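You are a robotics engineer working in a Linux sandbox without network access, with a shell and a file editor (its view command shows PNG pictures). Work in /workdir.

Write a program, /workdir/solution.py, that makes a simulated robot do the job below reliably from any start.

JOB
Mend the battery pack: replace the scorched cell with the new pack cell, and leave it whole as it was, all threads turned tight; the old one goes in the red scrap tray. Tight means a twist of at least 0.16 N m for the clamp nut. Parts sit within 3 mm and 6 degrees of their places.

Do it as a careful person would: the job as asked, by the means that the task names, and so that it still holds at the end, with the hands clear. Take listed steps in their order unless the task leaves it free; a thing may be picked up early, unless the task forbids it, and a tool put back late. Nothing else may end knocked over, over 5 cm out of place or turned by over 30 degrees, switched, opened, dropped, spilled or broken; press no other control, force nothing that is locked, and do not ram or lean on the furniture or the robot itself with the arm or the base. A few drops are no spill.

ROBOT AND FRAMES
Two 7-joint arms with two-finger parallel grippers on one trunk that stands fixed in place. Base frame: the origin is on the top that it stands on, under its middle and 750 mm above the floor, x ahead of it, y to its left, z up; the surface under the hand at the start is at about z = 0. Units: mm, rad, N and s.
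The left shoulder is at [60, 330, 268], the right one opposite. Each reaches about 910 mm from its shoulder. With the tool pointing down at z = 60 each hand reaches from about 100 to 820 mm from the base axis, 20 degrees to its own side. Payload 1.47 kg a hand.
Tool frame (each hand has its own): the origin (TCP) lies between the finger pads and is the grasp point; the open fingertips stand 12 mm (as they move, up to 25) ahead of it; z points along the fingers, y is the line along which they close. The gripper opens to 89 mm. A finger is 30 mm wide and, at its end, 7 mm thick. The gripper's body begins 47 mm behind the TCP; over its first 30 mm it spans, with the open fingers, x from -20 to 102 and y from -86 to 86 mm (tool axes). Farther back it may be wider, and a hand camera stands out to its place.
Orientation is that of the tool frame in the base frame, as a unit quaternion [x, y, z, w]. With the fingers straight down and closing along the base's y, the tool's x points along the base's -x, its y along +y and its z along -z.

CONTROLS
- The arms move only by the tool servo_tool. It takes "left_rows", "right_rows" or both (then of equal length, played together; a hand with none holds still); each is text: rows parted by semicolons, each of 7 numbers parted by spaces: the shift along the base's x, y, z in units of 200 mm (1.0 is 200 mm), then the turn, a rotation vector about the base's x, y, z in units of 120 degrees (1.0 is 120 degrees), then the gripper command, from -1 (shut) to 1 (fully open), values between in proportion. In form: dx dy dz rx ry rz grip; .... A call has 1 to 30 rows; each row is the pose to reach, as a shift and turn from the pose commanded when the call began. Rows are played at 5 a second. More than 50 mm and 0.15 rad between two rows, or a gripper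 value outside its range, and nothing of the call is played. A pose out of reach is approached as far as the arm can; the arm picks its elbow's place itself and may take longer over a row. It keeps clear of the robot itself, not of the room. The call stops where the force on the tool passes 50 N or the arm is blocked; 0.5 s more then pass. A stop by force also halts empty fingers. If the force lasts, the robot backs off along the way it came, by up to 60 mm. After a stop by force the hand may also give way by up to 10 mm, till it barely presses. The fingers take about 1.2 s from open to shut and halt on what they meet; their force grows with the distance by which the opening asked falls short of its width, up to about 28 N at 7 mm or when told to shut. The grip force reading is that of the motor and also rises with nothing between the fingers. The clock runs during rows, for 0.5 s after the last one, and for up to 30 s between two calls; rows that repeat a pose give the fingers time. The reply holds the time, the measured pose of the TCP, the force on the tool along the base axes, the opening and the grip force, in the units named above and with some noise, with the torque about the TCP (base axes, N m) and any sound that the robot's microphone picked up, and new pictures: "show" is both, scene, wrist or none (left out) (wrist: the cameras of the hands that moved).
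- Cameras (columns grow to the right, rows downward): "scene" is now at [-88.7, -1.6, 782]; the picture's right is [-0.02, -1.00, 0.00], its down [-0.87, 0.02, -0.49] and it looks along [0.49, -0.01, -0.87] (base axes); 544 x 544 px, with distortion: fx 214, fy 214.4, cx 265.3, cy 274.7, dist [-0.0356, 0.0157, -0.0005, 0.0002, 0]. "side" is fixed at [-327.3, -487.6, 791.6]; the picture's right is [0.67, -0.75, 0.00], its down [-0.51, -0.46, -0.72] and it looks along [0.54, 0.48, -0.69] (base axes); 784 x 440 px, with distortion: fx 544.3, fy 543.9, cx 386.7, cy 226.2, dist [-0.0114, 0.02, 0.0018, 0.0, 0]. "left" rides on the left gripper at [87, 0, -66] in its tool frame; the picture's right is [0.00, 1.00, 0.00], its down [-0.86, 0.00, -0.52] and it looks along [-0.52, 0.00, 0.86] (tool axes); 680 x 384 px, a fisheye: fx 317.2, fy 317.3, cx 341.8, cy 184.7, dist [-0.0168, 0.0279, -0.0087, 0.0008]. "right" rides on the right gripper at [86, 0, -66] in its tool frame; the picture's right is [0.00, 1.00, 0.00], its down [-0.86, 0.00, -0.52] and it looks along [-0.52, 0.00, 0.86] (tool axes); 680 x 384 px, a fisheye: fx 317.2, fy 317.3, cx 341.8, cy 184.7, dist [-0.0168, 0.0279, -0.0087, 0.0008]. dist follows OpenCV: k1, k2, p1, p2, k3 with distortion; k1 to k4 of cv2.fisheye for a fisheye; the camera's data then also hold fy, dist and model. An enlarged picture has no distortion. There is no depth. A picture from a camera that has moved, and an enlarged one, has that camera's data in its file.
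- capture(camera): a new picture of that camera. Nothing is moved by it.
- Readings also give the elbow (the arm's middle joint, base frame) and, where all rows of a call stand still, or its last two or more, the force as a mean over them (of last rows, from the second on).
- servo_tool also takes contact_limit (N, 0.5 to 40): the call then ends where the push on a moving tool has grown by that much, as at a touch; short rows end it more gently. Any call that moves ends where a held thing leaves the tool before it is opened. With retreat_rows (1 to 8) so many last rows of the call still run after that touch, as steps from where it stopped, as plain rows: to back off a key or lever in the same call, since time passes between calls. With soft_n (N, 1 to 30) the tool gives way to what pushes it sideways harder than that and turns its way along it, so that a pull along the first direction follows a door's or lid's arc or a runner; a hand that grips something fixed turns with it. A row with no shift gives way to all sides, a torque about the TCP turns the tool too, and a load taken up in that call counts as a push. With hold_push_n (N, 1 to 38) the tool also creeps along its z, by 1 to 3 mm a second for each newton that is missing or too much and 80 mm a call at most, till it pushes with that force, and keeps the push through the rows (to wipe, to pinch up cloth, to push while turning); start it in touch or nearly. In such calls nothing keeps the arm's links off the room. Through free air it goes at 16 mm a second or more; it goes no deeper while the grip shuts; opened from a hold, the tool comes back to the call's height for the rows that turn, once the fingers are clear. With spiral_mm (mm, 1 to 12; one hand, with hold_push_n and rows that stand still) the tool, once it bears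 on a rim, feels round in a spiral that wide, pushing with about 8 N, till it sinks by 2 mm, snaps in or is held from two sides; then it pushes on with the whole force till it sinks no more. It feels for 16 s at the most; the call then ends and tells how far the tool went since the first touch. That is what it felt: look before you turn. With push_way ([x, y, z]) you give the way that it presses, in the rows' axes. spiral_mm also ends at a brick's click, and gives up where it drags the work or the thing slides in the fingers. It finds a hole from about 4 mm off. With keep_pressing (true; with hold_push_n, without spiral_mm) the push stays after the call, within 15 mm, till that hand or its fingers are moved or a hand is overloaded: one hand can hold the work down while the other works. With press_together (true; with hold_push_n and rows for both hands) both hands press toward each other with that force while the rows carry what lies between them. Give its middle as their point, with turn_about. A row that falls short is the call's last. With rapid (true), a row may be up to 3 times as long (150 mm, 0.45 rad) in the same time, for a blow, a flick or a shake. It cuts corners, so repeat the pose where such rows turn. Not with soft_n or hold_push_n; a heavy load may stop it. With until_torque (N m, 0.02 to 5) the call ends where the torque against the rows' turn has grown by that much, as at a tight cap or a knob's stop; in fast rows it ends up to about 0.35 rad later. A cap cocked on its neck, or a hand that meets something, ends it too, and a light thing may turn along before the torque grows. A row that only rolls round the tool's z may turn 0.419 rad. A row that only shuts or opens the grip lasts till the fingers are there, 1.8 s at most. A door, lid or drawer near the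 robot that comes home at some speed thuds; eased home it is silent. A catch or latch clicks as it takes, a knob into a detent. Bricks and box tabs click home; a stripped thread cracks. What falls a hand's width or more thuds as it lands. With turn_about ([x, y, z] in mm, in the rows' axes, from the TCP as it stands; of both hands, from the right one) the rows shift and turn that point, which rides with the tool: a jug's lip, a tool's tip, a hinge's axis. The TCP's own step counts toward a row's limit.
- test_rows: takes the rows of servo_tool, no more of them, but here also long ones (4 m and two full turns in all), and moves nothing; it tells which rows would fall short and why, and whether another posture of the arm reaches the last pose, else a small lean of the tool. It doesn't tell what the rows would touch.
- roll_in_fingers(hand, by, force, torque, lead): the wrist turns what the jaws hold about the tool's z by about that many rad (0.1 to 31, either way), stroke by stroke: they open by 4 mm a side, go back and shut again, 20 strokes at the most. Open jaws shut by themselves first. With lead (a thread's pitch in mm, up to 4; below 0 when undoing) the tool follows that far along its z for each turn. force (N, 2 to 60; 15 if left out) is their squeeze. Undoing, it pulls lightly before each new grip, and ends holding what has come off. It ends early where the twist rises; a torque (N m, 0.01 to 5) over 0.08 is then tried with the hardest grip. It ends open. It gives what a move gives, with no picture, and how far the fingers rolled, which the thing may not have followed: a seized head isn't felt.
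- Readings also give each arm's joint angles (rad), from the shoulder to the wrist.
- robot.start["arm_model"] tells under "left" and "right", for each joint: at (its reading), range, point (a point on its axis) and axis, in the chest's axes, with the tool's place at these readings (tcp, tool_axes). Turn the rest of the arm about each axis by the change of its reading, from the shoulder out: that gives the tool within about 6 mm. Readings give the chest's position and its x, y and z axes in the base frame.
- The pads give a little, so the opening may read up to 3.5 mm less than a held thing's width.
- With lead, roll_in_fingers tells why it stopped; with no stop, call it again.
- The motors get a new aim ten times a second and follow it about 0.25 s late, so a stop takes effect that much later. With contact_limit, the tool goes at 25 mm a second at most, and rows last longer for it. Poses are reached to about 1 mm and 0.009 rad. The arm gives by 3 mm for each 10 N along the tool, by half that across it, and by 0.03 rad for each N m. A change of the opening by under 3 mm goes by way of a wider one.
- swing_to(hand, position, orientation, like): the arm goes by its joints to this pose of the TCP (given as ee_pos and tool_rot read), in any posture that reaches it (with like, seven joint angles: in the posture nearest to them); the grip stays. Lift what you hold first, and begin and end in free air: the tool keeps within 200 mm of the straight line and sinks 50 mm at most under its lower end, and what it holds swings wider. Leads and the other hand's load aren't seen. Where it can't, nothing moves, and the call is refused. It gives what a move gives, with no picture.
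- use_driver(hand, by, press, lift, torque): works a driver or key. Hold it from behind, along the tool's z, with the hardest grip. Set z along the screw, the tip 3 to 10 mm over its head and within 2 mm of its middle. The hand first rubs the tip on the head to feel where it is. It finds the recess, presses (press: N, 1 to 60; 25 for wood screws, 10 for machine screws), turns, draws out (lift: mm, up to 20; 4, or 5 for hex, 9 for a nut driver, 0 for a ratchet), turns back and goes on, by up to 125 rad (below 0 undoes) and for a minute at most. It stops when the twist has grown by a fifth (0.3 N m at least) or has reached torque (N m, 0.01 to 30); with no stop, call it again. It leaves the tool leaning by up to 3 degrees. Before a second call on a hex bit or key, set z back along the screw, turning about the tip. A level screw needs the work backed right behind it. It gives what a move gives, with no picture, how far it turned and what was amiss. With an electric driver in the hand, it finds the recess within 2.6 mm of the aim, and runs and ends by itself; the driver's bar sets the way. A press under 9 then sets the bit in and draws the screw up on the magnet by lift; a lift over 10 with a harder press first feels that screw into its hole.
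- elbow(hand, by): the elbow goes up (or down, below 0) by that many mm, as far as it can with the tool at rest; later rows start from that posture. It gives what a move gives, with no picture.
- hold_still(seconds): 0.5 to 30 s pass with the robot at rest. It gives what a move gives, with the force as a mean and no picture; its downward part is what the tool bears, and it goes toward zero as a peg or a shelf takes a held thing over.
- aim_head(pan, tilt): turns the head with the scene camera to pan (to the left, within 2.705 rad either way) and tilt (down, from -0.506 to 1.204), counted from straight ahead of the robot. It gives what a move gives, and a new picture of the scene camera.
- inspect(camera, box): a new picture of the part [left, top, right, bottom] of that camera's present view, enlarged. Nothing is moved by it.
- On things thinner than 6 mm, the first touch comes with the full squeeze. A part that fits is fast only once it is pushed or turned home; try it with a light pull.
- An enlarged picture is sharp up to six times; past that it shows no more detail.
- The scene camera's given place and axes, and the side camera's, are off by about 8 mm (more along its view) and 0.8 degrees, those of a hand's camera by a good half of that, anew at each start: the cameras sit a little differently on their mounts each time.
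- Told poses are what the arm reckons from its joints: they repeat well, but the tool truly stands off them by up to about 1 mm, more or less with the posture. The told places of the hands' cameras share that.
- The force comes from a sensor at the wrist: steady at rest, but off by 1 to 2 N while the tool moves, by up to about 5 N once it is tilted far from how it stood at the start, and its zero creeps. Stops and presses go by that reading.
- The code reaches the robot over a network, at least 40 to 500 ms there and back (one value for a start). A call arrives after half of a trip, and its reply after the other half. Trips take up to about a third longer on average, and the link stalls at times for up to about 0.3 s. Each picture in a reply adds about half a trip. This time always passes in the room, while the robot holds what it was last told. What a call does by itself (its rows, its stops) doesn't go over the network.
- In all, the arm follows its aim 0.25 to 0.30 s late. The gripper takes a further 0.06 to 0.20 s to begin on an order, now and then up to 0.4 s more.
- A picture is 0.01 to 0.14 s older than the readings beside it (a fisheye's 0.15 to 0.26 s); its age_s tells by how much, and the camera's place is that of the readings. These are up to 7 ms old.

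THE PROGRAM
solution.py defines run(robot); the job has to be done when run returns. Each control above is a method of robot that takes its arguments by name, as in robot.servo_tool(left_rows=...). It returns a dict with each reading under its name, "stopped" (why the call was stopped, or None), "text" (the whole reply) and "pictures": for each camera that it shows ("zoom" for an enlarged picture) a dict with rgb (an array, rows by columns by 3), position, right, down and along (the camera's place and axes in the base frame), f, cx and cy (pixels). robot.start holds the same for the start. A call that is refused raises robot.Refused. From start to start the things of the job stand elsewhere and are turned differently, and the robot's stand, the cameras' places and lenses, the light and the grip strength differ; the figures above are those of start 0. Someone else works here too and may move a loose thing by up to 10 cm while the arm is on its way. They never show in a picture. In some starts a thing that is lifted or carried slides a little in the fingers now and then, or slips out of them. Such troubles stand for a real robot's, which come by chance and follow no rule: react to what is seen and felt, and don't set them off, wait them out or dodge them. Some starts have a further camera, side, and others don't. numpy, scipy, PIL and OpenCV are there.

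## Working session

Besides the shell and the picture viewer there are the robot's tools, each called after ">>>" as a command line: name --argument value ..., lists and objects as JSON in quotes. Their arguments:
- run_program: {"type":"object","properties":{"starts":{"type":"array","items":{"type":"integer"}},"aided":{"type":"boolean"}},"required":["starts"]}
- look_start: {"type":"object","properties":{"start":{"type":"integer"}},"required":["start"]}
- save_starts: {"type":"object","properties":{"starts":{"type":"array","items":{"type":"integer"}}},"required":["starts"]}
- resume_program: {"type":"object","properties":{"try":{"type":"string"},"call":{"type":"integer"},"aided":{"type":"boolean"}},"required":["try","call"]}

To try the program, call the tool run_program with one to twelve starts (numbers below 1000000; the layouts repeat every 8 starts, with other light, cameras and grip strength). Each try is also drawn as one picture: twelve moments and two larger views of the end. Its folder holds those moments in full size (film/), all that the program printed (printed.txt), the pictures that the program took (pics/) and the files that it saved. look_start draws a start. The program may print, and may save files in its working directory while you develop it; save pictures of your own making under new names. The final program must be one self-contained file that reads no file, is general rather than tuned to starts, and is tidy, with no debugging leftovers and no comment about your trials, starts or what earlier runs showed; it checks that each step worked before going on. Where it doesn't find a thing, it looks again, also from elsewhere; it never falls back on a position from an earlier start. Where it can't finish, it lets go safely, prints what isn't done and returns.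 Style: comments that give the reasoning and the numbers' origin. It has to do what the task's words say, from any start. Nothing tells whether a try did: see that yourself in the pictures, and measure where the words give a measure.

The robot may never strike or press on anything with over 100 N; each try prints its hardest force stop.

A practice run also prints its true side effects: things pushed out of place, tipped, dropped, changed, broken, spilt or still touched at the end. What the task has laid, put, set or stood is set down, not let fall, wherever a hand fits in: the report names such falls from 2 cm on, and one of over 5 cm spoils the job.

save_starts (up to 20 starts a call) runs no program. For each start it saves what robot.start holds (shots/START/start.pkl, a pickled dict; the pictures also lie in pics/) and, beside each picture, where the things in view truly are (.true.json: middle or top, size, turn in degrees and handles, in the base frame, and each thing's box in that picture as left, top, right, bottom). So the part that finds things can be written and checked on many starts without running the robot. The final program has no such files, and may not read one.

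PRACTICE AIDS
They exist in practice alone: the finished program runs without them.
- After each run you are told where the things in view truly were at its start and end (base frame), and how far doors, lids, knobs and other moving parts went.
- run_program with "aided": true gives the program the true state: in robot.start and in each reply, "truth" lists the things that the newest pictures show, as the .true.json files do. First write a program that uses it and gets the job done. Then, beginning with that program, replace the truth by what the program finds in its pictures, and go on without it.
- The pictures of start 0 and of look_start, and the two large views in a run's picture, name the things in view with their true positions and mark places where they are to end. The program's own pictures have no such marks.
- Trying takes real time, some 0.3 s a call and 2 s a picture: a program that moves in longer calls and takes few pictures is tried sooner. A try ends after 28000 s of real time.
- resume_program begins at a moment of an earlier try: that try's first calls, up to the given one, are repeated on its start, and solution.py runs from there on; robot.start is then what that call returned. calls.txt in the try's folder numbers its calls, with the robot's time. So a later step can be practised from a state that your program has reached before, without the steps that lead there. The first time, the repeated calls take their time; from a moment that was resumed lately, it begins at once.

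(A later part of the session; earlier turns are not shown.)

```bash
cd /workdir && ls && wc -l src/*.py && cat build.sh dev.sh && cat src/e_job.py
```

```text
__pycache__
a1.py
build.sh
col.py
dbg.py
dev.sh
e.py
e1.py
e2.py
fix.pkl
fix5.pkl
geo.py
inj.py
kin.py
lg.sh
lib0.py
m.png
m2.png
meas.py
mont.py
off.py
ortho.py
pics
plans.py
pr.sh
pri.py
qplot.py
qs.py
rep.py
res.py
runs
shots
sol.py
solution.py
src
src_bak30
src_bak38
src_bak39
src_bak41
src_bak42
src_bak44
start0
summ.py
t1.py
t10.py
t11.py
t12.py
t13.py
t14.py
t15.py
t16.py
t17.py
t18.py
t19.py
t1b.py
t2.py
t20.py
t21.py
t22.py
t23.py
t24.py
t3.py
t4.py
t5.py
t6.py
t7.py
t8.py
t9.py
x1.py
x2.py
x3.py
x4.py
x5.py
x6.py
x7.py
x8.py
x9.py
  219 src/a_parts.py
  257 src/b_sight.py
  233 src/c_arm.py
  116 src/d_room.py
  715 src/e_job.py
 1540 total
cd /workdir; cat src/*.py > ${1:-sol.py}
cd /workdir; bash build.sh; cat sol.py dbg.py > solution.py; python3 -m pyflakes sol.py 2>/dev/null; python3 -c "import sol"
# ------------------------------------------------------------------- the job

ATTEMPTS = 5
STROKE = 180 * DEG                      # from the wrist's end of roll to where the camera nears the other arm
NUT_PULL = 2.5                          # N: a nut that bears this pull is on its thread
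TIGHT = 0.16                            # N m, as the job asks
# A level hand reaches this far to the other arm's side, and clears the pack and the leaflet.
MEETING = np.array([230.0, 110.0, 340.0])


def finger_drop(lean):
    """From the TCP down to the fingers' lowest corner."""
    return FINGERTIP * np.cos(lean) + FINGER_HALF * abs(np.sin(lean))


def grip_stance(thing, heading, lean, depth, play, shift=0):
    """The stance in which the fingers' lowest corner reaches `depth` down the thing's sides, `shift` along it."""
    corner = FINGER_HALF * np.cos(lean) - FINGERTIP * abs(np.sin(lean))
    # Leaning fingers hold near that corner, but 7 mm within their edge.
    place = thing.pose[:3] + turn_of(thing.pose).apply([shift, 0, 0])
    place -= np.sign(lean) * max(7 - corner, 0) * towards(heading)
    return Stance(*place + (finger_drop(lean) - depth) * UP, heading, lean, thing.shape.width + play)


def grips_on(thing, arm, play):
    """All the ways to take a loose thing, as (how awkward it is, stance)."""
    turns = range(0, 360, 15) if thing.round else (0, 180)
    shifts = [0] if thing.round else np.linspace(-0.37, 0.37, 7) * thing.shape.length
    # A standing cell is taken by its top; for anything else the fingers nearly reach the table.
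    depth = 15 if thing.height > FINGERTIP else thing.height - 1.3
    for turn, shift, lean in itertools.product(turns, shifts, (0, -10, -20, -30, -35, -40, 15, 30)):
        heading = arm.easiest(thing.pose[3] - arm.plain_twist + turn * DEG, thing.pose)
        awkward = 1.7 * abs(lean) + abs(shift) + (5 * abs(heading - arm.aim.heading) if thing.round else turn / 3)
        yield awkward, grip_stance(thing, heading, lean * DEG, depth, play, shift)


def turned(stance, angle):
    """A stance turned along the posts' thread."""
    return stance._replace(heading=stance.heading + angle).raised(angle / (2 * np.pi) * PITCH)


class Job:
    def __init__(self, robot):
        self.robot = robot
        self.arms = [Arm(robot, 'left'), Arm(robot, 'right')]
        self.arm = self.arms[0]         # one arm works at a time, the other is at rest
        self.spacer, self.plates, self.tray = make_spacer(), make_plates(), make_tray()
        self.nuts = [make_nut('left nut', POST), make_nut('right nut', -POST)]
        self.old_cell, self.new_cell = make_scorched_cell(), make_new_cell()
        self.room = Room(self.arms, [*make_frame(), self.spacer, *self.plates, *self.nuts,
                                     self.old_cell, self.new_cell, self.tray])
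        self.tight_top = {}             # the height of each nut as it was found, by touch

    def steps(self):
        """All there is to do, in its order, as (words, action, arguments)."""
        return [('finding the pack', self.get_ready),
                *((f'looking round with the {arm.side} hand', self.survey, arm) for arm in self.arms),
                ('finding the new cell and the red tray', self.find_the_rest),
                *((f'taking off the {t.name}', self.take_off, t) for t in self.nuts + self.plates[::-1]),
                ('finding the scorched cell', self.find_scorched_cell),
                ('putting the scorched cell in the red tray', self.scrap, self.old_cell),
                *((f'fitting the {t.name}', self.install, t) for t in [self.new_cell] + self.plates),
                *((f'screwing on the {t.name}', self.screw_on, t) for t in self.nuts[::-1]),
                ('tightening the nuts', self.tighten)]

    def persist(self, action, *arguments):
        """Does a step, and does it over where it has not worked."""
        lost = None
        for attempt in range(ATTEMPTS):
            try:
                if attempt:
                    self.back_off()
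                if self.arm.wound_up:
                    self.arm.unwind()
                if lost:
                    self.look_for(lost)
                    lost = None
                return action(*arguments)
            except Misfit as trouble:
                print(f'Trying again: {trouble}')
                if isinstance(trouble, Lost):
                    lost = trouble.thing
        raise Stuck(f'it did not work in {ATTEMPTS} attempts')

    def back_off(self):
        """Frees the hand: what it holds is parked, anything else is let go."""
        arm = self.arm
        if arm.load:
            self.lift_load(max(POST_TOP + 12 + arm.load.height - arm.load_pose()[2], 10))
            self.park()
            self.see_pack()
        else:
            arm.set_opening(min(arm.stance.opening + 8, 60))
            arm.move(arm.aim.raised(40), step=8, strict=False)

    def travel(self, goal):
        way = self.room.route(self.arm, goal)
        if not way:
            raise Misfit(f'there is no way for the {self.arm.side} hand')
        self.arm.move(*way, pause=1)

    def use(self, arm):
        """Changes arms. Each reckons places a little differently, so it glances at the pack for itself."""
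        if arm is not self.arm:
            self.travel(self.arm.rest)
            self.arm, layer = arm, self.top_layer()
            self.travel(self.above(layer, layer.pose, 90))
            if self.sight(layer, arm.look(), layer.pose, 110):
                self.place_pack(layer.pose)

    def nearest_arm(self, place):
        return min(self.arms, key=lambda arm: apart(arm.shoulder, place))

    def arm_for(self, place):
        """The working arm goes on, unless it is empty and the place is well over on the other's side."""
        beyond = -place[1] * np.sign(self.arm.shoulder[1])
        return self.arm if self.arm.load or beyond < 70 else self.nearest_arm(place)

    # Finding things

    def get_ready(self):
        for arm in self.arms:
            arm.unwind()
        self.find_pack_and_leaflet()

    def survey(self, arm):
        self.arm = arm
        self.calibrate()
        # The hand's camera looks back at the fingers; leaning lets it see ahead.
        self.travel(arm.rest._replace(lean=20 * DEG, opening=88))
        self.room.surveys[arm.side] = view = arm.look()
        for thing in (self.tray, self.new_cell):
            if thing.pose is None:
                self.sight(thing, view, arm.rest, 240)
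        self.travel(arm.rest)

    def find_the_rest(self):
        """Nothing is taken apart before all that the job needs has been seen."""
        for thing in (self.tray, self.new_cell):
            if thing.pose is None:
                self.locate(thing)

    def find_pack_and_leaflet(self):
        """By the head's camera, to within some 20 mm."""
        lid, drawing = self.plates[-1], make_drawing()
        for pan, tilt in ((0, 1.2), (0, 0.95), (0.5, 1.1), (-0.5, 1.1)):
            view = View(self.robot.aim_head(pan=pan, tilt=tilt)['pictures']['scene'])
            for pose in rough_poses(view, lid, (250, 0), lid.seat, 250):
                # The true lid has a nut on either end.
                ends = [at(pose[:3] + nut.station * towards(pose[3]), nut.seat - 3) for nut in self.nuts]
                blue = [at(pose[:3] + x * towards(pose[3]), lid.seat) for x in (-35, 0, 35)]
                if not min(view.share('blue', p, 8) for p in blue) > 0.6 > max(view.share('blue', p, 6) for p in ends):
                    continue
                for place in rough_poses(view, drawing, (250, 0), drawing.height, 250):
                    if apart(place, pose) > 90:
                        self.place_pack([*pose[:3], np.pi / 2 + wrap(pose[3] - np.pi / 2, np.pi)])
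                        self.room.drawing = place[:2]
                        return
        raise Stuck('the pack and its leaflet are not to be seen')

    def calibrate(self):
        """Finds how the hand's camera sits on its mount, from six views of the closed pack.

        As told, it is some 5 mm and 0.5 degrees off; the holes allow 1 mm.
        """
        arm, lid = self.arm, self.plates[-1]
        rims, views, poses, before = self.rims_of(lid), [], [], lid.pose
        for shift, z, turn in ((0, 310, 0), (0, 195, 0), (45, 195, 80), (-45, 195, 80), (0, 195, 150), (0, 310, 150)):
            heading = arm.easiest(lid.pose[3], lid.pose, np.pi)
            place = lid.pose[:3] + shift * towards(heading)
            place[0] = max(place[0], 105)       # the open hand passes the mast from here on
            self.travel(Stance(*at(place, z), heading - np.sign(heading) * turn * DEG, 0, 70))
            view, spread = arm.look(), (10, 10, 10, 0.1, 0, 0)
            guesses = [pose for error in (-8, 8) for pose in rough_poses(view, lid, lid.pose, lid.seat + error, 110, 2)
                       if apart(pose, self.room.drawing) > 70]
            pose, _ = best_fit(view, rims, guesses + [lid.pose], spread)
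            views.append(arm.zoom(view, lid, pose))
            pose, quality = fit_pose(views[-1], rims, pose, spread)
            if quality < SEEN:
                raise Misfit('the lid is not clearly seen')
            pose[3] = lid.pose[3] + wrap(pose[3] - lid.pose[3], np.pi)
            poses.append(pose)
            self.place_pack(pose)
        pose, arm.fix, quality = mounting(views, poses, Outline(rims), lid.seat)
        if quality < SEEN:
            arm.fix = np.zeros(6)
            raise Misfit('the views of the pack do not agree')
        self.place_pack(pose)
        # What the head's camera got wrong about the pack, it got wrong about the leaflet too.
        if apart(pose, before) < 35:
            self.room.drawing = self.room.drawing + (pose - before)[:2]

    def seat_of(self, thing):
        pack = self.spacer.pose
        return np.array([*at(pack[:3] + thing.station * towards(pack[3]), thing.seat), pack[3], 0, 0])

    def along_pack(self, arm):
        return arm.easiest(self.spacer.pose[3] - arm.plain_twist, self.spacer.pose)

    def place_pack(self, pose):
        self.spacer.pose = np.array(pose)
        for thing in self.room.things:
            if thing.in_pack:
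                thing.pose = self.seat_of(thing)

    def top_layer(self):
        return [layer for layer in [self.spacer] + self.plates if layer.in_pack][-1]

    def rims_of(self, thing):
        """The nuts hide the ends of the lid, and stand in for them."""
        nuts = [nut for nut in self.nuts if nut.in_pack and thing is self.plates[-1]]
        return [*thing.rims, *(NUT_RIM._replace(x=nut.station, z=NUT_RIM.z + nut.height) for nut in nuts)]

    def see_pack(self):
        """Looks where the pack is now (it is loose), and that its top layer lies as it should."""
        layer = self.top_layer()
        view = self.locate(layer)
        self.place_pack(layer.pose)
        return view

    def levels(self, thing, place, reach=0):
        """The heights at which the top of a level thing can be, within `reach` of that place."""
        if thing.in_pack:
            return [thing.seat]
        levels = [thing.height]
        if (thing is self.new_cell and thing.round) or (thing is not self.tray and self.tray.covers(place)):
            levels.append(TRAY_FLOOR + thing.height)
        if thing is not self.tray and self.spacer.covers(place, 30 + reach):
            levels += [z + thing.height for z in (BASE_TOP, max(self.top_layer().seat, CELL_TOP), POST_TOP)]
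        return levels

    def sight(self, thing, view, centre, span, least=0):
        """Looks for a thing in a view. Notes its pose and returns how well it fits, or 0 if it is not there."""
        rims, last = self.rims_of(thing), thing.pose
        turning = 0 if thing.round else 0.1
        heights = {round(z / 25): z for z in self.levels(thing, centre, span / 3)[::-1]}.values()
        blots = [blot for z in heights for blot in rough_poses(view, thing, centre, z, span)]
        # One small or narrow outline by itself is more easily matched by chance.
        best = least = max(least, 0.5 if thing in self.nuts or thing.tipped else SEEN)
        for blot in sorted(blots, key=lambda blot: apart(blot, centre)) + [last] * (last is not None):
            if not thing.in_pack and self.is_taken(blot, thing):
                continue
            close = self.arm.zoom(view, thing, blot)
            guesses = [blot] + rough_poses(close, thing, blot, blot[2], 10, 1)
            if last is not None and apart(last, blot) < 25:
                guesses.append(last * [1, 1, 1, 1, 0, 0])
            pose, quality = best_fit(close, rims, guesses, (5, 5, 5, turning, 0, 0))
            level = min(self.levels(thing, pose), key=lambda z: abs(z - pose[2]))
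            if abs(level - pose[2]) < 0.035 * (close.origin[2] - level):
                # The line of sight is surer than the distance along it.
                pose[:3] += (pose[:3] - close.origin) * (level - pose[2]) / (pose[2] - close.origin[2])
                pose, quality = fit_pose(close, rims, pose, (5, 5, 0, turning, 0, 0), reaches=(2, 1.5))
            elif thing.in_pack or pose[2] < level:
                quality = 0
            if thing in self.plates and not thing.in_pack and quality < 0.7:
                # A part that has fallen may lie askew on something.
                guesses = [blot + [*(close.origin - blot[:3]) * nearer, 0, pitch, 0]
                           for nearer in (0.03, 0.08) for pitch in (-0.2, 0, 0.2)]
                askew, better = best_fit(close, rims, guesses, (8, 8, 10, turning, 0.2, 0.2))
                if 0.8 * better > max(quality, SEEN) and askew[2] > thing.height:
                    pose, quality = askew, better
            if quality > best:
                if last is not None and np.cos(pose[3] - last[3]) < 0:
                    pose[3:] = pose[3] + np.pi, -pose[4], -pose[5]
                thing.pose, best = pose, quality
            if best > SURE:
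                break
        return best if best > least else 0

    def spot(self, thing, view, centre, span):
        """As `sight`, for a thing that may have fallen over. It takes the form that fits best."""
< truncated lines 358-476 >
...round or np.cos(twist - self.arm.plain_twist) > 0)):
                return
            self.park()
            self.see_pack()
        raise Misfit(f'the {thing.name} cannot be taken as it has to be')

    def turn_over(self, plate):
        """Rights a plate. Held on end, it is taken by the other hand and turned between the opened fingers."""
        arm, helper = self.arm, self.arms[self.arm is self.arms[0]]
        place = MEETING * [1, np.sign(helper.shoulder[1]), 1]
        heading, (offset, twist, lean), flat = arm.bearing(place), arm.hold, plate.forms[0]
        level = Stance(*place, heading, lean + np.pi / 2, 0)
        self.travel(level._replace(lean=0))
        # The helper closes across the plate's thickness.
        after = helper.easiest(heading + np.pi / 2, place, np.pi)
        before = helper.easiest(after + plate.tipped * DEG, place, 2 * plate.tipped * DEG)
        waiting = helper.rest._replace(z=MEETING[2] + 135, opening=40)
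        try:
            arm.settle(level)
            middle = arm.load_pose()[:3] + plate.height / 2 * towards(heading)
            grip = Stance(*middle + (flat.shape.length / 2 + FINGERTIP - 20) * UP, before, 0, waiting.opening)
            helper.move(waiting, grip._replace(z=waiting.z), pause=2)
            met = helper.feel(grip, 4)
            helper.set_opening(0)
            if met or abs(helper.stance.opening - flat.height) > 3.5:
                raise Misfit(f'the {helper.side} hand did not get hold of the {plate.name}')
            arm.load = None
            plate.assume(flat)
            depth = FINGERTIP + 1.3 - flat.height
            arm.set_opening(flat.shape.width + 25)
            helper.move(helper.aim._replace(heading=after), pause=1)
            arm.move(Stance(*middle - (depth + flat.height / 2) * towards(heading), *arm.aim[3:]), pause=1)
            arm.set_opening(0)
            arm.load, arm.hold = plate, Hold(depth * UP, twist, lean)
        finally:
            helper.set_opening(waiting.opening)
            helper.move(helper.aim._replace(z=waiting.z), waiting, helper.rest)
            arm.move(level._replace(lean=0))

    def reach_down(self, grip):
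        self.travel(grip.raised(25))
        self.arm.settle(grip.raised(25))
        if self.arm.feel(grip, 4) and self.arm.stance.z > grip.z + 2:
            raise Misfit('the fingers met something on their way down')

    def take(self, thing, grip, height):
        self.reach_down(grip)
        self.arm.grasp(thing)
        self.lift_load(height)

    def lift_load(self, height):
        arm, thing = self.arm, self.arm.load
        # The heaviest plate weighs 1.4 N, and the posts rub a little.
        if not arm.lift_out(height, NUT_PULL if thing in self.nuts else 5):
            arm.release()
            raise Lost(thing, 'is caught on the pack')

    def measure_hold(self):
        """Looks how the load sits in the fingers now; tells whether it showed clearly."""
        arm, thing = self.arm, self.arm.load
        expected = arm.load_pose()
        view = arm.zoom(arm.look(), thing, expected)
        slid = [expected + [*arm.turn.apply([x, 0, z]), 0, 0, 0] for x in (-4, 0, 4) for z in range(-8, 9, 4)]
        tilted = [guess + [0, 0, 0, 0, tilt, 0] for guess in slid[::2] for tilt in (-0.15, 0, 0.15)]
        quality = SEEN
        # Depth and tilt show poorly in one view, so a change is believed only if it fits much better.
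        for guesses, shift, tilt in (([expected], 0.7, 0), (slid, 3, 0), (tilted, 3, 0.1)):
            spread = (shift, shift, shift, 0 if thing.round else 0.01, tilt, 0)
            pose, better = best_fit(view, thing.rims, guesses, spread, reaches=(3, 2, 1.5, 1.5))
            if 0.75 * better > quality:
                arm.note_hold(pose)
                quality = better
        return quality > SEEN

    def set_down(self, pose):
        arm, thing = self.arm, self.arm.load
        self.travel(arm.stance_for(pose).raised(35))
        # A plate may have tipped in the fingers; nuts and cells hang straight.
        if not thing.round:
            self.measure_hold()
        goal = arm.stance_for(pose)
        arm.move(goal.raised(25))
        if not arm.feel(goal.raised(-12), 2.5, step=2) or arm.stance.z > goal.z + 8:
            self.room.blocks.append((disc(30), pose))
            raise Misfit(f'the {thing.name} did not come to stand where it should')
        arm.release()
        arm.move(arm.aim.raised(30), step=10)

    def park(self):
        """The new cell goes back to where it stood, anything else to a free place."""
        load, later = self.arm.load, [plate for plate in self.plates if plate.in_pack and self.old_cell.in_pack]
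        self.set_down(load.pose if load is self.new_cell else self.room.parking_place(self.arm, later))

    # Opening the pack

    def take_off(self, thing):
        if thing.in_pack:
            # The parts are parked on the side where the scorched cell has to go.
            self.use(self.nearest_arm(self.tray.pose))
            self.see_pack()
            if thing in self.nuts:
                self.unscrew(thing)
            else:
                grip = grip_stance(thing, self.along_pack(self.arm), 0, thing.height - 1, 8)
                self.take(thing, grip, POST_TOP + 12 + thing.height - thing.seat)
        else:
            self.pick_up(thing)
        self.park()
        self.locate(thing)

    def scrap(self, cell):
        if cell.in_pack:
            self.use(self.nearest_arm(self.tray.pose))
            self.see_pack()
            # The spacer leaves 11 mm of the cell free. The lean lets the hand work near its own shoulder.
            self.take(cell, grip_stance(cell, self.along_pack(self.arm), -20 * DEG, 9.5, 8), 75)
        elif not self.tray.holds(cell):
            self.pick_up(cell)
        if self.arm.load:
            self.locate(self.tray)
            arm, tray = self.arm, self.tray.pose
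            spots = [tray[:3] + turn_of(tray).apply([x, y, 0]) for x in (0, -12, 12, -24, 24) for y in (0, -9, 9)]
            headings = arm.bearing(tray) + np.array([0, -1, 1]) if cell.round else tray[3] + np.array([0, np.pi])
            poses = np.array([[*at(spot, TRAY_FLOOR + cell.height), way, 0, 0] for way in headings for spot in spots])
            lifts = self.room.lift(arm, [arm.stance_for(pose) for pose in poses], 8)
            poses = poses[np.argsort(np.maximum(lifts, self.tray.height), kind='stable')]
            self.set_down(next((pose for pose in poses if self.room.leads_to(arm, arm.stance_for(pose))), poses[0]))
        self.locate(self.tray)
        self.locate(cell)
        if not self.tray.holds(cell):
            raise Misfit(f'the {cell.name} is not in the {self.tray.name}')

    # Closing the pack

    def install(self, thing):
        if not thing.in_pack:
            self.fetch(thing)
            self.insert(thing)
        self.see_pack()

    def bring_over(self, thing, heading):
        """Holds the load exactly over its seat, just higher than the posts. Returns the stance in the seat."""
        arm, seat = self.arm, self.seat_of(thing)
        seat[3] = heading
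        lift = POST_TOP + 6 + thing.height - thing.seat
        self.travel(arm.stance_for(seat).raised(lift + 10))
        if not self.measure_hold():
            raise Misfit(f'the {thing.name} does not show clearly in the fingers')
        arm.settle(arm.stance_for(seat).raised(lift))
        return arm.stance_for(seat)

    def insert(self, thing):
        arm = self.arm
        goal = self.bring_over(thing, self.along_pack(arm) if thing.round else self.spacer.pose[3])
        # The fingers meet the spacer some 4 mm before a cell is home; it sinks the rest by itself.
        home = max(goal.z, SPACER_TOP + finger_drop(goal.lean))
        for _ in range(8):
            before = arm.stance.z
            if not arm.feel(arm.aim._replace(z=home - 5), 5, step=2):
                raise Misfit(f'the {thing.name} has missed the pack')
            if arm.stance.z < home + 2.5:
                break
            # Only a part that is held up is moved about; one that is on the posts would drag the pack.
            if arm.stance.z > before - 1.5:
                arm.press(7, spiral_mm=4)
        else:
            raise Misfit(f'the {thing.name} does not go in')
        arm.release()
        thing.in_pack, thing.pose = True, self.seat_of(thing)
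        arm.move(arm.aim.raised(30), step=10)
        if thing.round and abs(self.touch(thing) - thing.seat) > 2:
            raise Stuck(f'the {thing.name} has not sunk into its seat')

    def touch(self, thing, reach=13):
        """The height of a part's top in the pack, felt with the shut fingers from `reach` over its seat."""
        arm, seat = self.arm, self.seat_of(thing)
        stance = Stance(*seat[:3] + FINGERTIP * UP, self.along_pack(arm), 0, 0)
        self.travel(stance.raised(reach + 5)._replace(opening=arm.aim.opening))
        arm.set_opening(0)
        arm.settle(stance.raised(reach))
        arm.feel(stance.raised(-5), 3, step=1)
        top = arm.stance.z - FINGERTIP
        arm.move(stance.raised(reach + 5))
        return top

    # The nuts

    def at_nut(self, nut, top, side):
        """The open hand round the head of a nut, wound to one side of its stroke."""
        seat = self.seat_of(nut)
        heading = self.arm.bearing(seat) / 8 + side * STROKE / 2
        return Stance(*at(seat, top + FINGERTIP - 12), heading, 0, nut.shape.width + 8)

    def stroke(self, nut, angle):
        """Takes a new grip and turns the nut by `angle` (above 0 undoes it), following the thread."""
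        arm = self.arm
        start = self.at_nut(nut, 0, -np.sign(angle))._replace(z=arm.aim.z)
        shut = start._replace(opening=0)
        arm.move(start._replace(heading=arm.aim.heading), start, shut, turned(shut, angle))
        if arm.stance.opening < nut.shape.width - 6:
            nut.in_pack = False
            raise Lost(nut, 'has left its post')

    def let_go_of(self, nut):
        self.arm.set_opening(nut.shape.width + 8)
        self.arm.move(self.arm.aim.raised(25), step=10)

    def top_of(self, nut):
        top = self.touch(nut)
        if top < nut.seat - 3.5:
            nut.in_pack = False
            raise Lost(nut, 'is not on its post')
        return top

    def unscrew(self, nut):
        arm = self.arm
        top = self.top_of(nut)
        self.tight_top.setdefault(nut, top)
        grip = self.at_nut(nut, top, -1)
        self.reach_down(grip)
        # The thread holds for about seven turns; the post's tip has none.
        for count in range(1, 22):
            self.stroke(nut, STROKE)
            risen = top - self.tight_top[nut] + count * STROKE / (2 * np.pi) * PITCH
            if risen > 6.5 and arm.lift_out(20, NUT_PULL):
                nut.pose[2] = top + arm.stance.z - grip.z
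                arm.take_over(nut)
                return
        raise Misfit(f'the {nut.name} does not come off')

    def start_thread(self, nut):
        arm = self.arm
        goal = self.bring_over(nut, self.at_nut(nut, 0, 1).heading)
        if not arm.feel(goal.raised(2), 4, step=1):
            raise Misfit(f'the {nut.name} has missed its post')
        # The post's pointed tip centres the nut, which sinks by 4 mm to the thread.
        arm.press(4)
        if arm.load_pose()[2] - nut.height > POST_TOP - 1.5:
            raise Misfit(f'the {nut.name} does not slip over its post')
        start = Stance(*arm.stance.point, *goal[3:])
        arm.move(start, turned(start, -STROKE))
        arm.load, nut.in_pack, nut.pose = None, True, self.seat_of(nut)
        for _ in range(2):
            self.stroke(nut, -STROKE)
        if arm.lift_out(20, NUT_PULL):
            arm.load, nut.in_pack = nut, False
            raise Misfit(f'the {nut.name} has not caught its thread')
        self.let_go_of(nut)

    def screw_on(self, nut):
        """Leaves the nut 1 mm short: drawn down alone, it would lever up the lid's other end."""
        if not nut.in_pack:
            self.fetch(nut)
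            self.start_thread(nut)
        for _ in range(3):
            self.see_pack()
            top = self.top_of(nut)
            angle = (top - self.tight_top[nut] - 0.7) / PITCH * 2 * np.pi
            if angle < np.pi:
                return
            self.reach_down(self.at_nut(nut, top, 1))
            count = int(angle / STROKE) + 1
            for _ in range(count):
                self.stroke(nut, -angle / count)
            self.let_go_of(nut)
        raise Misfit(f'the {nut.name} does not go down its thread')

    def tighten(self):
        # The first nut is tried again once the second bears on the lid as well.
        for nut in self.nuts + self.nuts[:1]:
            self.see_pack()
            self.draw_tight(nut)
            self.let_go_of(nut)
        for nut in self.nuts:
            if abs(self.touch(nut) - self.tight_top[nut]) > 2:
                raise Stuck(f'the {nut.name} is tight, but not at the height that it had')
        self.see_pack()

    def draw_tight(self, nut):
        """Turns on in small steps, and no further than needed.

        The twist grows over the last half turn. A single reading is off by up to
        0.1 N m, so the mean of the last few has to exceed TIGHT by a safe margin.
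        """
        arm, readings = self.arm, [0.0] * 16
        grip = self.at_nut(nut, self.tight_top[nut] + 2.5, 1)
        self.reach_down(grip)
        for _ in range(6):
            self.stroke(nut, -0.01)
            # 2 mm lower the arm bears down with 5 N, which keeps the loose pack from turning along.
            arm.move(arm.aim.raised(-2))
            end = arm.aim.heading - STROKE + 0.3
            while arm.aim.heading > end:
                arm.move(turned(arm.aim, -0.12 if max(readings[-3:]) > 0.12 else -0.3))
                readings.append(arm.twist - arm.idle_twist)
                if any(np.mean(readings[-n:]) > TIGHT + margin for n, margin in ((3, 0.11), (6, 0.08), (16, 0.04))):
                    return
            arm.set_opening(grip.opening)
            arm.move(arm.aim._replace(z=grip.z))
        raise Stuck(f'the {nut.name} does not get tight')

    def finish(self):
        """Leaves the hands empty and clear of the work."""
        try:
            self.back_off()
        except (Misfit, Stuck):
            if self.arm.load:
                self.arm.feel(self.arm.aim._replace(z=FINGERTIP))
                self.arm.release()
        self.travel(self.arm.rest)


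def run(robot):
    job = Job(robot)
    steps = job.steps()
    try:
        while steps:
            job.persist(*steps[0][1:])
            print('Done:', steps.pop(0)[0])
    except (Stuck, robot.Refused) as reason:
        print(f'Giving up: {reason}')
        print('Not done:', '; '.join(step[0] for step in steps))
    try:
        job.finish()
    except (Misfit, robot.Refused) as reason:
        print(f'Not done: taking the hand back to its rest ({reason})')
```

```bash
cd /workdir && sed -n 262,400p src/e_job.py
```

```text
            if quality > best:
                if last is not None and np.cos(pose[3] - last[3]) < 0:
                    pose[3:] = pose[3] + np.pi, -pose[4], -pose[5]
                thing.pose, best = pose, quality
            if best > SURE:
                break
        return best if best > least else 0

    def spot(self, thing, view, centre, span):
        """As `sight`, for a thing that may have fallen over. It takes the form that fits best."""
        best, found = 0, thing.forms[0]
        for form in thing.forms:
            thing.assume(form)
            quality = self.sight(thing, view, centre, span, best)
            if quality:
                best, found = quality, form
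            if best > SURE or thing.in_pack or not thing.fallen:
                break
        thing.assume(found)
        return best

    def is_taken(self, pose, thing):
        """Whether what shows there is something else: a print on the leaflet, the robot, its twin."""
        spine = np.outer([-0.5, 0, 0.5], towards(pose[3])) * (thing.shape.length - thing.shape.width)
        height = self.room.height(pose[:3] + spine, -3, thing).min()
        return height > pose[2] - 3 and height != self.tray.height

    def above(self, thing, place, height):
        """The stance from which to look down on a thing: along it, if it is a plate."""
        arm = self.arm
        if thing.round or thing is self.tray or place is not thing.pose:
            headings = arm.easiest(arm.aim.heading + np.arange(0, 360, 30) * DEG, place)
        else:
            headings = arm.easiest(place[3] + np.array([0, np.pi]), place)
        opening = 0 if arm.load else min(thing.shape.width + 20, 56)
        stances = [Stance(*place[:3] + height * UP, heading, 0, opening) for heading in headings]
        lifts = np.maximum(self.room.lift(arm, stances, 12) + 8, 0)
        wanted = arm.aim.heading if len(headings) > 2 else arm.easiest(place[3] - arm.plain_twist, place)
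        best = np.argmin(lifts + 10 * np.abs(headings - wanted) + 8 * np.abs(headings - arm.bearing(place)))
        return stances[best].raised(lifts[best])

    def lookouts(self, thing):
        """Brings the hand to one place after another from which the thing may show."""
        last = thing.pose
        places = [np.array([x, side * y, 0]) for x, y in ((120, 130), (230, 330), (420, 330), (250, 520), (450, 540))
                  for side in (-1, 1)]
        places.sort(key=lambda place: apart(place, self.arm.aim if last is None else last))
        looks = [] if last is None else [(last, 90, 110), (last, 250, 220)]
        for place, height, span in looks + [(place, 330, 240) for place in places if not thing.in_pack]:
            self.use(self.arm_for(place))
            self.travel(self.above(thing, place, height))
            yield place, span

    def locate(self, thing):
        """Finds a thing, and returns a view of it from straight above."""
        for centre, span in self.lookouts(thing):
            for _ in range(3):
                view = self.arm.look()
                if not self.spot(thing, view, centre, span):
                    break
                stance, aim = self.above(thing, thing.pose, 90), self.arm.aim
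                if np.linalg.norm(stance.point - aim.point) < 12 and abs(stance.heading - aim.heading) < 0.15:
                    return view
                self.use(self.arm_for(thing.pose))
                self.travel(self.above(thing, thing.pose, 90))
                centre, span = thing.pose, 110
        raise Stuck(f'the {thing.name} is nowhere to be seen')

    def look_for(self, thing):
        """Finds a part that was lost. Over the pack, it may have fallen into its seat."""
        if thing in (self.old_cell, self.new_cell) and apart(thing.pose, self.seat_of(thing)) < 10:
            # Too little shows of a cell in its hole.
            thing.in_pack = abs(self.touch(thing, 30) - thing.seat) < 2
        if not thing.in_pack:
            thing.fallen = True
            self.locate(thing)
            thing.in_pack = np.linalg.norm((thing.pose - self.seat_of(thing))[:3]) < 3

    def find_scorched_cell(self):
        """It is the one without a white cap."""
        view, cell = self.see_pack(), self.old_cell
        caps = []
        for cell.station in CELL_STATIONS:
            caps.append(view.paleness(self.seat_of(cell)[:3], 5))
        darkest, second = np.argsort(caps)[:2]
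        if caps[darkest] > 0.6 * caps[second]:
            raise Misfit('no cell looks scorched')
        cell.station = self.new_cell.station = CELL_STATIONS[darkest]
        cell.pose = self.seat_of(cell)

    # Taking things up and putting them down

    def plan_grip(self, thing):
        """The arm and stance that take a loose thing most plainly and with the most room."""
        options = []
        for arm, play in itertools.product(self.arms, (14, 7)):
            costs, grips = zip(*grips_on(thing, arm, play))
            costs = np.array(costs) + 5 * self.room.risk(grips) - 2 * play + 150 * (arm is not self.arm)
            options += [(costs[i], arm, grips[i]) for i in np.flatnonzero(self.room.lift(arm, grips, 3, thing) < 1)]
        for _, arm, grip in sorted(options, key=lambda option: option[0]):
            if self.room.leads_to(arm, grip):
                return arm, grip
        raise Misfit(f'no hand gets at the {thing.name}')

    def pick_up(self, thing):
        view = self.locate(thing)
        if thing is self.plates[-1] and thing.fallen and not thing.tipped:
            thing.tipped = 180 * shows_feet(self.arm.zoom(view, thing, thing.pose), thing.pose)
        arm, grip = self.plan_grip(thing)
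        self.use(arm)
        planned = thing.pose
        self.travel(grip.raised(35))
        # From so near, a lying cell mirrors the table and has no clear outline; there the grip has to tell.
        seen = thing.rims[0].barrel or self.sight(thing, arm.look(), planned, 60)
        if not seen or apart(thing.pose, planned) > 6:
            raise Misfit(f'the {thing.name} has been moved')
        turn = 0 if thing.round else wrap(thing.pose[3] - planned[3], np.pi)
        self.take(thing, Stance(*grip.point + (thing.pose - planned)[:3], grip.heading + turn, *grip[4:]), 35)

    def fetch(self, thing):
        """Takes a loose thing so that it can be fitted. From an awkward place, it is first moved to a better one."""
        for _ in range(5):
            self.pick_up(thing)
            offset, twist, lean = self.arm.hold
            # A nut turns about the tool's axis. A plate goes back the same way round as it came off.
            square = abs(offset[0]) < 12 and abs(lean) < (2 if thing.round else 12) * DEG
            if square and thing.tipped:
                self.turn_over(thing)
            elif thing is self.new_cell or (square and (thing.round or np.cos(twist - self.arm.plain_twist) > 0)):
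                return
            self.park()
            self.see_pack()
        raise Misfit(f'the {thing.name} cannot be taken as it has to be')

    def turn_over(self, plate):
        """Rights a plate. Held on end, it is taken by the other hand and turned between the opened fingers."""
        arm, helper = self.arm, self.arms[self.arm is self.arms[0]]
        place = MEETING * [1, np.sign(helper.shoulder[1]), 1]
        heading, (offset, twist, lean), flat = arm.bearing(place), arm.hold, plate.forms[0]
```

```bash
cd /workdir && cat src/a_parts.py src/d_room.py
```

```text
"""Mend the battery pack.

The pack is a stack on two threaded posts: four cells in a spacer, then a bus
bar, a pad, a board and a lid, clamped by two nuts. The program takes the nuts
and the plates off and parks them on free table, stands the scorched cell in the
red tray, puts the new one in its place and builds the stack up again.

Each thing is looked at just before it is touched and measured again in the
fingers before it is fitted, since things may be moved, slide or slip out.
Lengths are in mm and angles in rad, in the base frame unless said otherwise.
"""
import itertools
from collections import namedtuple

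import cv2
import numpy as np
from scipy.optimize import least_squares
from scipy.spatial.transform import Rotation

UP = np.array([0.0, 0.0, 1.0])
DEG = np.pi / 180


class Stuck(Exception):
    """The job cannot go on."""


class Misfit(Exception):
    """A step has not worked, but may with a new look and a new grip."""


class Lost(Misfit):
    """A part has left the fingers before its time and has to be looked for."""

    def __init__(self, thing, how):
        super().__init__(f'the {thing.name} {how}')
        self.thing = thing


def wrap(angle, period=2 * np.pi):
    return (angle + period / 2) % period - period / 2


def at(place, z):
    return np.array([place[0], place[1], z], float)


def towards(heading):
    return np.array([np.cos(heading), np.sin(heading), 0.0])


def apart(a, b):
    return float(np.hypot(a[0] - b[0], a[1] - b[1]))


# ------------------------------------------------------------------ the parts

class Shape(namedtuple('Shape', 'length width corner')):
    """A rectangle with round corners; a disc where all of it is corner."""

    def distance(self, x, y):
        """Signed distance from the outline, negative inside."""
        a = np.abs(x) - self.length / 2 + self.corner
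        b = np.abs(y) - self.width / 2 + self.corner
        outside = np.hypot(np.maximum(a, 0), np.maximum(b, 0))
        return outside + np.minimum(np.maximum(a, b), 0) - self.corner

    def outline(self):
        """Points round the outline, and the outward direction at each."""
        half = np.array([self.length / 2 - self.corner, self.width / 2 - self.corner, 0])
        normals = [towards(a) for a in np.arange(7.5, 360, 15) * DEG]
        cores = [np.sign(n) * half for n in normals]
        for along, across, spacing in ((0, 1, 5), (1, 0, 2)):
            for s in np.linspace(-1, 1, int(2 * half[along] / spacing)):
                for side in (-1, 1):
                    normals.append(side * np.eye(3)[across])
                    cores.append((normals[-1] + s * np.eye(3)[along]) * half)
        return np.array(cores) + self.corner * np.array(normals), np.array(normals)


def disc(diameter):
    return Shape(diameter, diameter, diameter / 2)


# A thing's pose is (x, y, z, heading, pitch, roll): the middle of its top face
# and the turn of its long axis. It is described to the cameras in two ways.
# A Patch serves the rough search: at height z the colour fills the band `has`
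# and is missing from the band `lacks` (distances from the shape's outline).
# A Rim serves the exact fit: the outline of a face of that colour at (x, z),
# with an upright wall of the same colour reaching `wall` below it. For a
# `barrel`, it is the cut along the axis of a lying cylinder.
Patch = namedtuple('Patch', 'colour shape z has lacks', defaults=(0, (-99, 0), (1, 7)))
Rim = namedtuple('Rim', 'colour shape wall x z barrel', defaults=(0, 0, 0, False))
# A way in which a thing may rest, `tipped` over by so many degrees.
Form = namedtuple('Form', 'shape height patches rims tipped', defaults=(0,))


class Thing:
    def __init__(self, name, shape, height, patches=(), rims=(), seat=None, station=0.0):
        self.name = name
        self.forms = [Form(shape, height, patches, rims)]
        self.assume(self.forms[0])
        self.seat = seat                # height of its top when it is in the pack
        self.station = station          # its place along the pack
        self.in_pack = seat is not None
        self.fallen = False             # only then can it have any but its first form
        self.pose = None                # where it was last seen or put

    def assume(self, form):
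        self.shape, self.height, self.patches, self.rims, self.tipped = form

    @property
    def round(self):
        return self.shape.length == self.shape.width

    def covers(self, place, margin=0):
        return self.shape.distance(*turn_of(self.pose).inv().apply(place[:3] - self.pose[:3])[:2]) < margin

    def holds(self, thing):
        """Whether the other thing is within this one, and not resting on top of it."""
        return self.covers(thing.pose, -8) and thing.pose[2] - thing.height < self.pose[2] - 3


# Sizes and heights are measured on the parts themselves.
POST = 64.0                             # from the pack's middle to a post
POST_TOP = 118.0
CELL_TOP = 75.0
SPACER_TOP = 64.0
BASE_TOP = 10.0
CELL_STATIONS = (-39.0, -13.0, 13.0, 39.0)
PITCH = 1.0                             # of the posts' thread
TRAY_FLOOR = 4.0
CELL_CAP = disc(14.2)                   # the white end of a sound cell, 1.3 mm under its pole
NUT_RIM = Rim('dark', disc(25.6), 8.5, z=-0.5)


def on_edge(plate, colour):
    (length, width, corner), height = plate.shape, plate.height
    edge = Shape(length - corner, height, 1)
    return Form(edge, width, [Patch(colour, edge, -3, lacks=(9, 15))], [Rim(colour, edge, width)], 90)


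def make_plate(name, colour, shape, height, seat):
    plate = Thing(name, shape, height, [Patch(colour, shape)], [Rim(colour, shape, 6)], seat)
    plate.forms.append(on_edge(plate, colour))
    return plate


def make_board():
    """It is black, with a green print on top."""
    shape, green = Shape(146, 34, 7), Shape(100.5, 28.2, 0.5)
    board = Thing('protection board', shape, 8, [Patch('green', green)], [Rim('green', green, z=0.5)], 97)
    board.forms += [on_edge(board, 'dark'), Form(shape, 11, [Patch('dark', shape)], [Rim('dark', shape, 8)], 180)]
    return board


def make_plates():
    """From the lowest up."""
    return [make_plate('bus bar', 'orange', Shape(146, 18, 4), 6, 81),
            make_plate('pressure pad', 'red', Shape(146, 26, 6), 8, 89),
            make_board(),
            make_plate('lid', 'blue', Shape(150, 40, 6), 10, 107)]


def make_nut(name, station):
    # Seen aslant, the wall widens the black blot by up to 5 mm.
    patch = Patch('dark', disc(26), -5, (-99, 0), (5, 10))
    return Thing(name, disc(26), 15, [patch], [NUT_RIM], 122, station)


def lying_cell(colour):
    side = Shape(63.5, 18, 1)
    return Form(side, 18, [Patch(colour, side, -9, lacks=(4, 10))], [Rim(colour, side, z=-9, barrel=True)], 90)


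def make_new_cell():
    patches = [Patch('orange', CELL_CAP, -1, (0, 2), (-99, -1)),
               Patch('orange', disc(18), -58, (-99, -2), (3, 9))]
    rims = [Rim('pale', CELL_CAP, z=-1.3), Rim('orange', disc(18), 63, z=-1.3)]
    cell = Thing('new cell', disc(18), 65, patches, rims, CELL_TOP)
    cell.in_pack = False
    return cell


def make_scorched_cell():
    """Its black skin mirrors what is round it, but its pole is always tarnished."""
    pole = disc(8)
    patches = [Patch('orange', pole, 0, (-99, -0.5), (1, 4)), Patch('pale', pole, -1, (1, 4), (-99, -0.5))]
    rims = [Rim('orange', pole, 1), Rim('pale', disc(17.2), z=-1.3)]
    cell = Thing('scorched cell', disc(18), 65, patches, rims, CELL_TOP)
    cell.forms.append(lying_cell('dark'))
    return cell


def make_spacer():
    shape = Shape(146, 34, 6)
    patches = [Patch('light', shape, 0, (-6, 0)), Patch('orange', Shape(96, 18, 9), 6)]
    rims = [Rim('light', shape, 8)] + [Rim('pale', CELL_CAP, 0, x, 9.7) for x in CELL_STATIONS]
    return Thing('spacer', shape, 8, patches, rims, SPACER_TOP)


def make_frame():
    """The rest of the pack, which only has to be kept clear of."""
    return [Thing('base', Shape(170, 90, 8), 20, seat=20),
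            Thing('cells', Shape(96, 18, 9), 65, seat=CELL_TOP),
            *(Thing('post', disc(6), 110, seat=POST_TOP, station=x) for x in (-POST, POST))]


def make_tray():
    shape = Shape(130, 76, 8)
    return Thing('red tray', shape, 26, [Patch('red', shape, -8)], [Rim('red', shape, 20)])


def make_drawing():
    """The lid as the leaflet shows it from above; it tells where the leaflet stands."""
    shape = Shape(104, 28, 4)
    return Thing('leaflet', shape, 43, [Patch('blue', shape), Patch('dark', shape, 0, (3, 10), (-99, -3))])


# ------------------------------------------------------------- keeping clear

CLUTTER = 120.0                         # height allowed for things that the program does not know


class Room:
    """What stands on the table, as a height over each place."""

    def __init__(self, arms, things):
        self.things = things
        # What is fixed, as (shape, pose): the camera mast's foot, bracket and pole,
        # the arms' columns, the walls 650 ahead of the robot and 740 to its right,
        # and the table's far left corner, which belongs to other work.
        self.blocks = [(disc(104), (0, 0, 70, 0)), (Shape(130, 54, 5), (8, 0, 110, 0)), (disc(40), (-25, 0, 800, 0)),
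                       *((disc(126), (*arm.shoulder[:2], 340, 0)) for arm in arms),
                       *((Shape(2000, 2000, 0), (x, y, 2000, 0)) for x, y in ((1650, 0), (0, -1740))),
                       (Shape(200, 600, 0), (560, 530, 265, 0))]
        self.drawing = None             # place of the drawing on the leaflet
        self.surveys = {}               # a wide view of the table from each arm

    def height(self, points, margin, ignore=None):
        x, y = points[..., 0], points[..., 1]
        # The leaflet faces the robot. It is 420 wide and 193 deep, and its face
        # rises by 2 in 1 to 265. Its foot's middle is 26 nearer than the drawing
        # and 100 to the left of it.
        depth, aside = x - (self.drawing[0] - 26) + margin, y - (self.drawing[1] + 100)
        height = np.clip(2 * depth, 0, 265) * ((np.abs(aside) < 210 + margin) & (depth < 193 + 2 * margin))
        known = [(t.shape, t.pose) for t in self.things if t.pose is not None and t is not ignore]
        for shape, pose in self.blocks + known:
            (c, s, _), u, v = towards(pose[3]), x - pose[0], y - pose[1]
            height = np.maximum(height, pose[2] * (shape.distance(c * u + s * v, c * v - s * u) < margin))
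        return height

    def bare(self, points):
        """Whether the table under these points was empty in the survey of their side."""
        def seen(view):
            pixels = view.project(points * [1, 1, 0]).reshape(-1, points.shape[-2], 2)
            return view.read(view.mask('table'), pixels).reshape(points.shape[:-1]) > 0.5

        return np.where(points[..., 1] > 0, seen(self.surveys['left']), seen(self.surveys['right']))

    def lift(self, arm, stances, margin, ignore=None):
        """How much higher each stance has to be, to be in reach and clear of all that is known."""
        stances = np.array(stances, float).reshape(-1, 6)
        body = arm.body(stances)
        overlap = self.height(body, margin, ignore or arm.load) - body[..., 2]
        return np.maximum(overlap.max(1), arm.lift_to_reach(stances, margin))

    def risk(self, stances):
        """How deep the gripper's body and the camera dip into where unknown things may be."""
        stances = np.array(stances, float)
        housing = np.array([(x, y, -67) for x in (75, 100, 125) for y in range(-36, 37, 18)]
                           + [(x, y, -47) for x in (-20, 20) for y in range(-60, 61, 20)])
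        points = stances[:, None, :3] + housing @ attitude(stances).inv().as_matrix()
        unknown = ~self.bare(points) & (self.height(points, 10) == 0)
        return (np.maximum(CLUTTER + 10 - points[..., 2], 0) * unknown).mean(1)

    def route(self, arm, goal):
        """The stances of a low way to the goal, straight or with one bend; none if there is no way."""
        start, end = np.array(arm.aim), np.array(goal)
        middle, far = (start + end) / 2, apart(start, end) > 40
        detours = [middle + [dx, dy, 0, 0, 0, 0] for dx in range(-120, 121, 30) for dy in range(-120, 121, 60)]
        for margin, bends in ((12, detours) if far else (3, [middle]), (3, detours)):
            options = []
            for bend in bends:
                way = np.vstack([np.linspace(start, bend, 10), np.linspace(bend, end, 10)])
                way[:, 2] = 0
                z = max(self.lift(arm, way, margin).max() + 8, min(start[2], end[2]))
                if bends is detours:
                    z = max(z, CLUTTER + 8 - arm.body(way)[..., 2].min())
                options.append((z + 0.1 * (apart(start, bend) + apart(bend, end)), z, bend))
            _, z, bend = min(options, key=lambda option: option[0])
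            if z < 450:
                return [Stance(*s[:2], max(s[2], z), *s[3:]) for s in (start, bend, end)] + [goal]
        return []

    def leads_to(self, arm, stance):
        """Whether the hand gets there from above, and a little nearer to its column and lower as well."""
        way = self.route(arm, stance.raised(35))
        worst = Stance(*stance.point - 5 * (towards(arm.bearing(stance)) + UP), *stance[3:])
        return bool(way) and arm.reaches(way + [worst])

    def admits(self, arm, stance, margin, risk):
        return self.risk([stance])[0] <= risk and self.lift(arm, stance, margin) <= 0

    def free_places(self, arm, thing, risk=0):
        """Poses on empty table, the nearest and roomiest first, where the upright hand can take the thing."""
        places = [arm.shoulder + (dx, dy, 0) for dx in range(120, 480, 12) for dy in range(-228, 229, 12)]
        places.sort(key=lambda place: apart(place, arm.shoulder))
        headings = np.sign(arm.shoulder[1]) * np.array([-90, 0, 90]) * DEG
        for margin in (24, 15):
            u, v = np.meshgrid(np.linspace(-1, 1, 15) * (thing.shape.length / 2 + 12),
                               np.linspace(-1, 1, 7) * (thing.shape.width / 2 + margin))
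            for place, heading in itertools.product(places, headings):
                ground = place + np.outer(u, towards(heading)) + np.outer(v, towards(heading + np.pi / 2))
                grip = Stance(*place[:2], max(thing.height, FINGERTIP) + 8, heading, 0, thing.shape.width + 16)
                if (self.bare(ground).all() and not self.height(ground, 5, arm.load).any()
                        and self.admits(arm, grip, margin - 12, risk)):
                    yield np.array([*place[:2], thing.height, heading + arm.plain_twist, 0, 0])

    def parking_place(self, arm, later):
        """A pose for the load. The nearest places are left to the `later` parts, so none is carried over another."""
        count = len(self.blocks)
        for thing in later:
            self.blocks += [(thing.shape, pose) for pose in itertools.islice(self.free_places(arm, thing), 1)]
        turns = np.outer(np.arange(0, 360, 30) * DEG if arm.load.round else 0, np.eye(6)[3])
        # When the table is full, a corner of the hand may have to reach over something unknown.
        poses = (pose + turn for risk in (0, 4, 12) for pose in self.free_places(arm, arm.load, risk) for turn in turns
                 if self.admits(arm, arm.stance_for(pose + turn).raised(8), 6, risk))
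        pose = next((pose for pose in poses if self.leads_to(arm, arm.stance_for(pose))), None)
        del self.blocks[count:]
        if pose is None:
            raise Stuck(f'there is no free place for the {arm.load.name}')
        return pose
```

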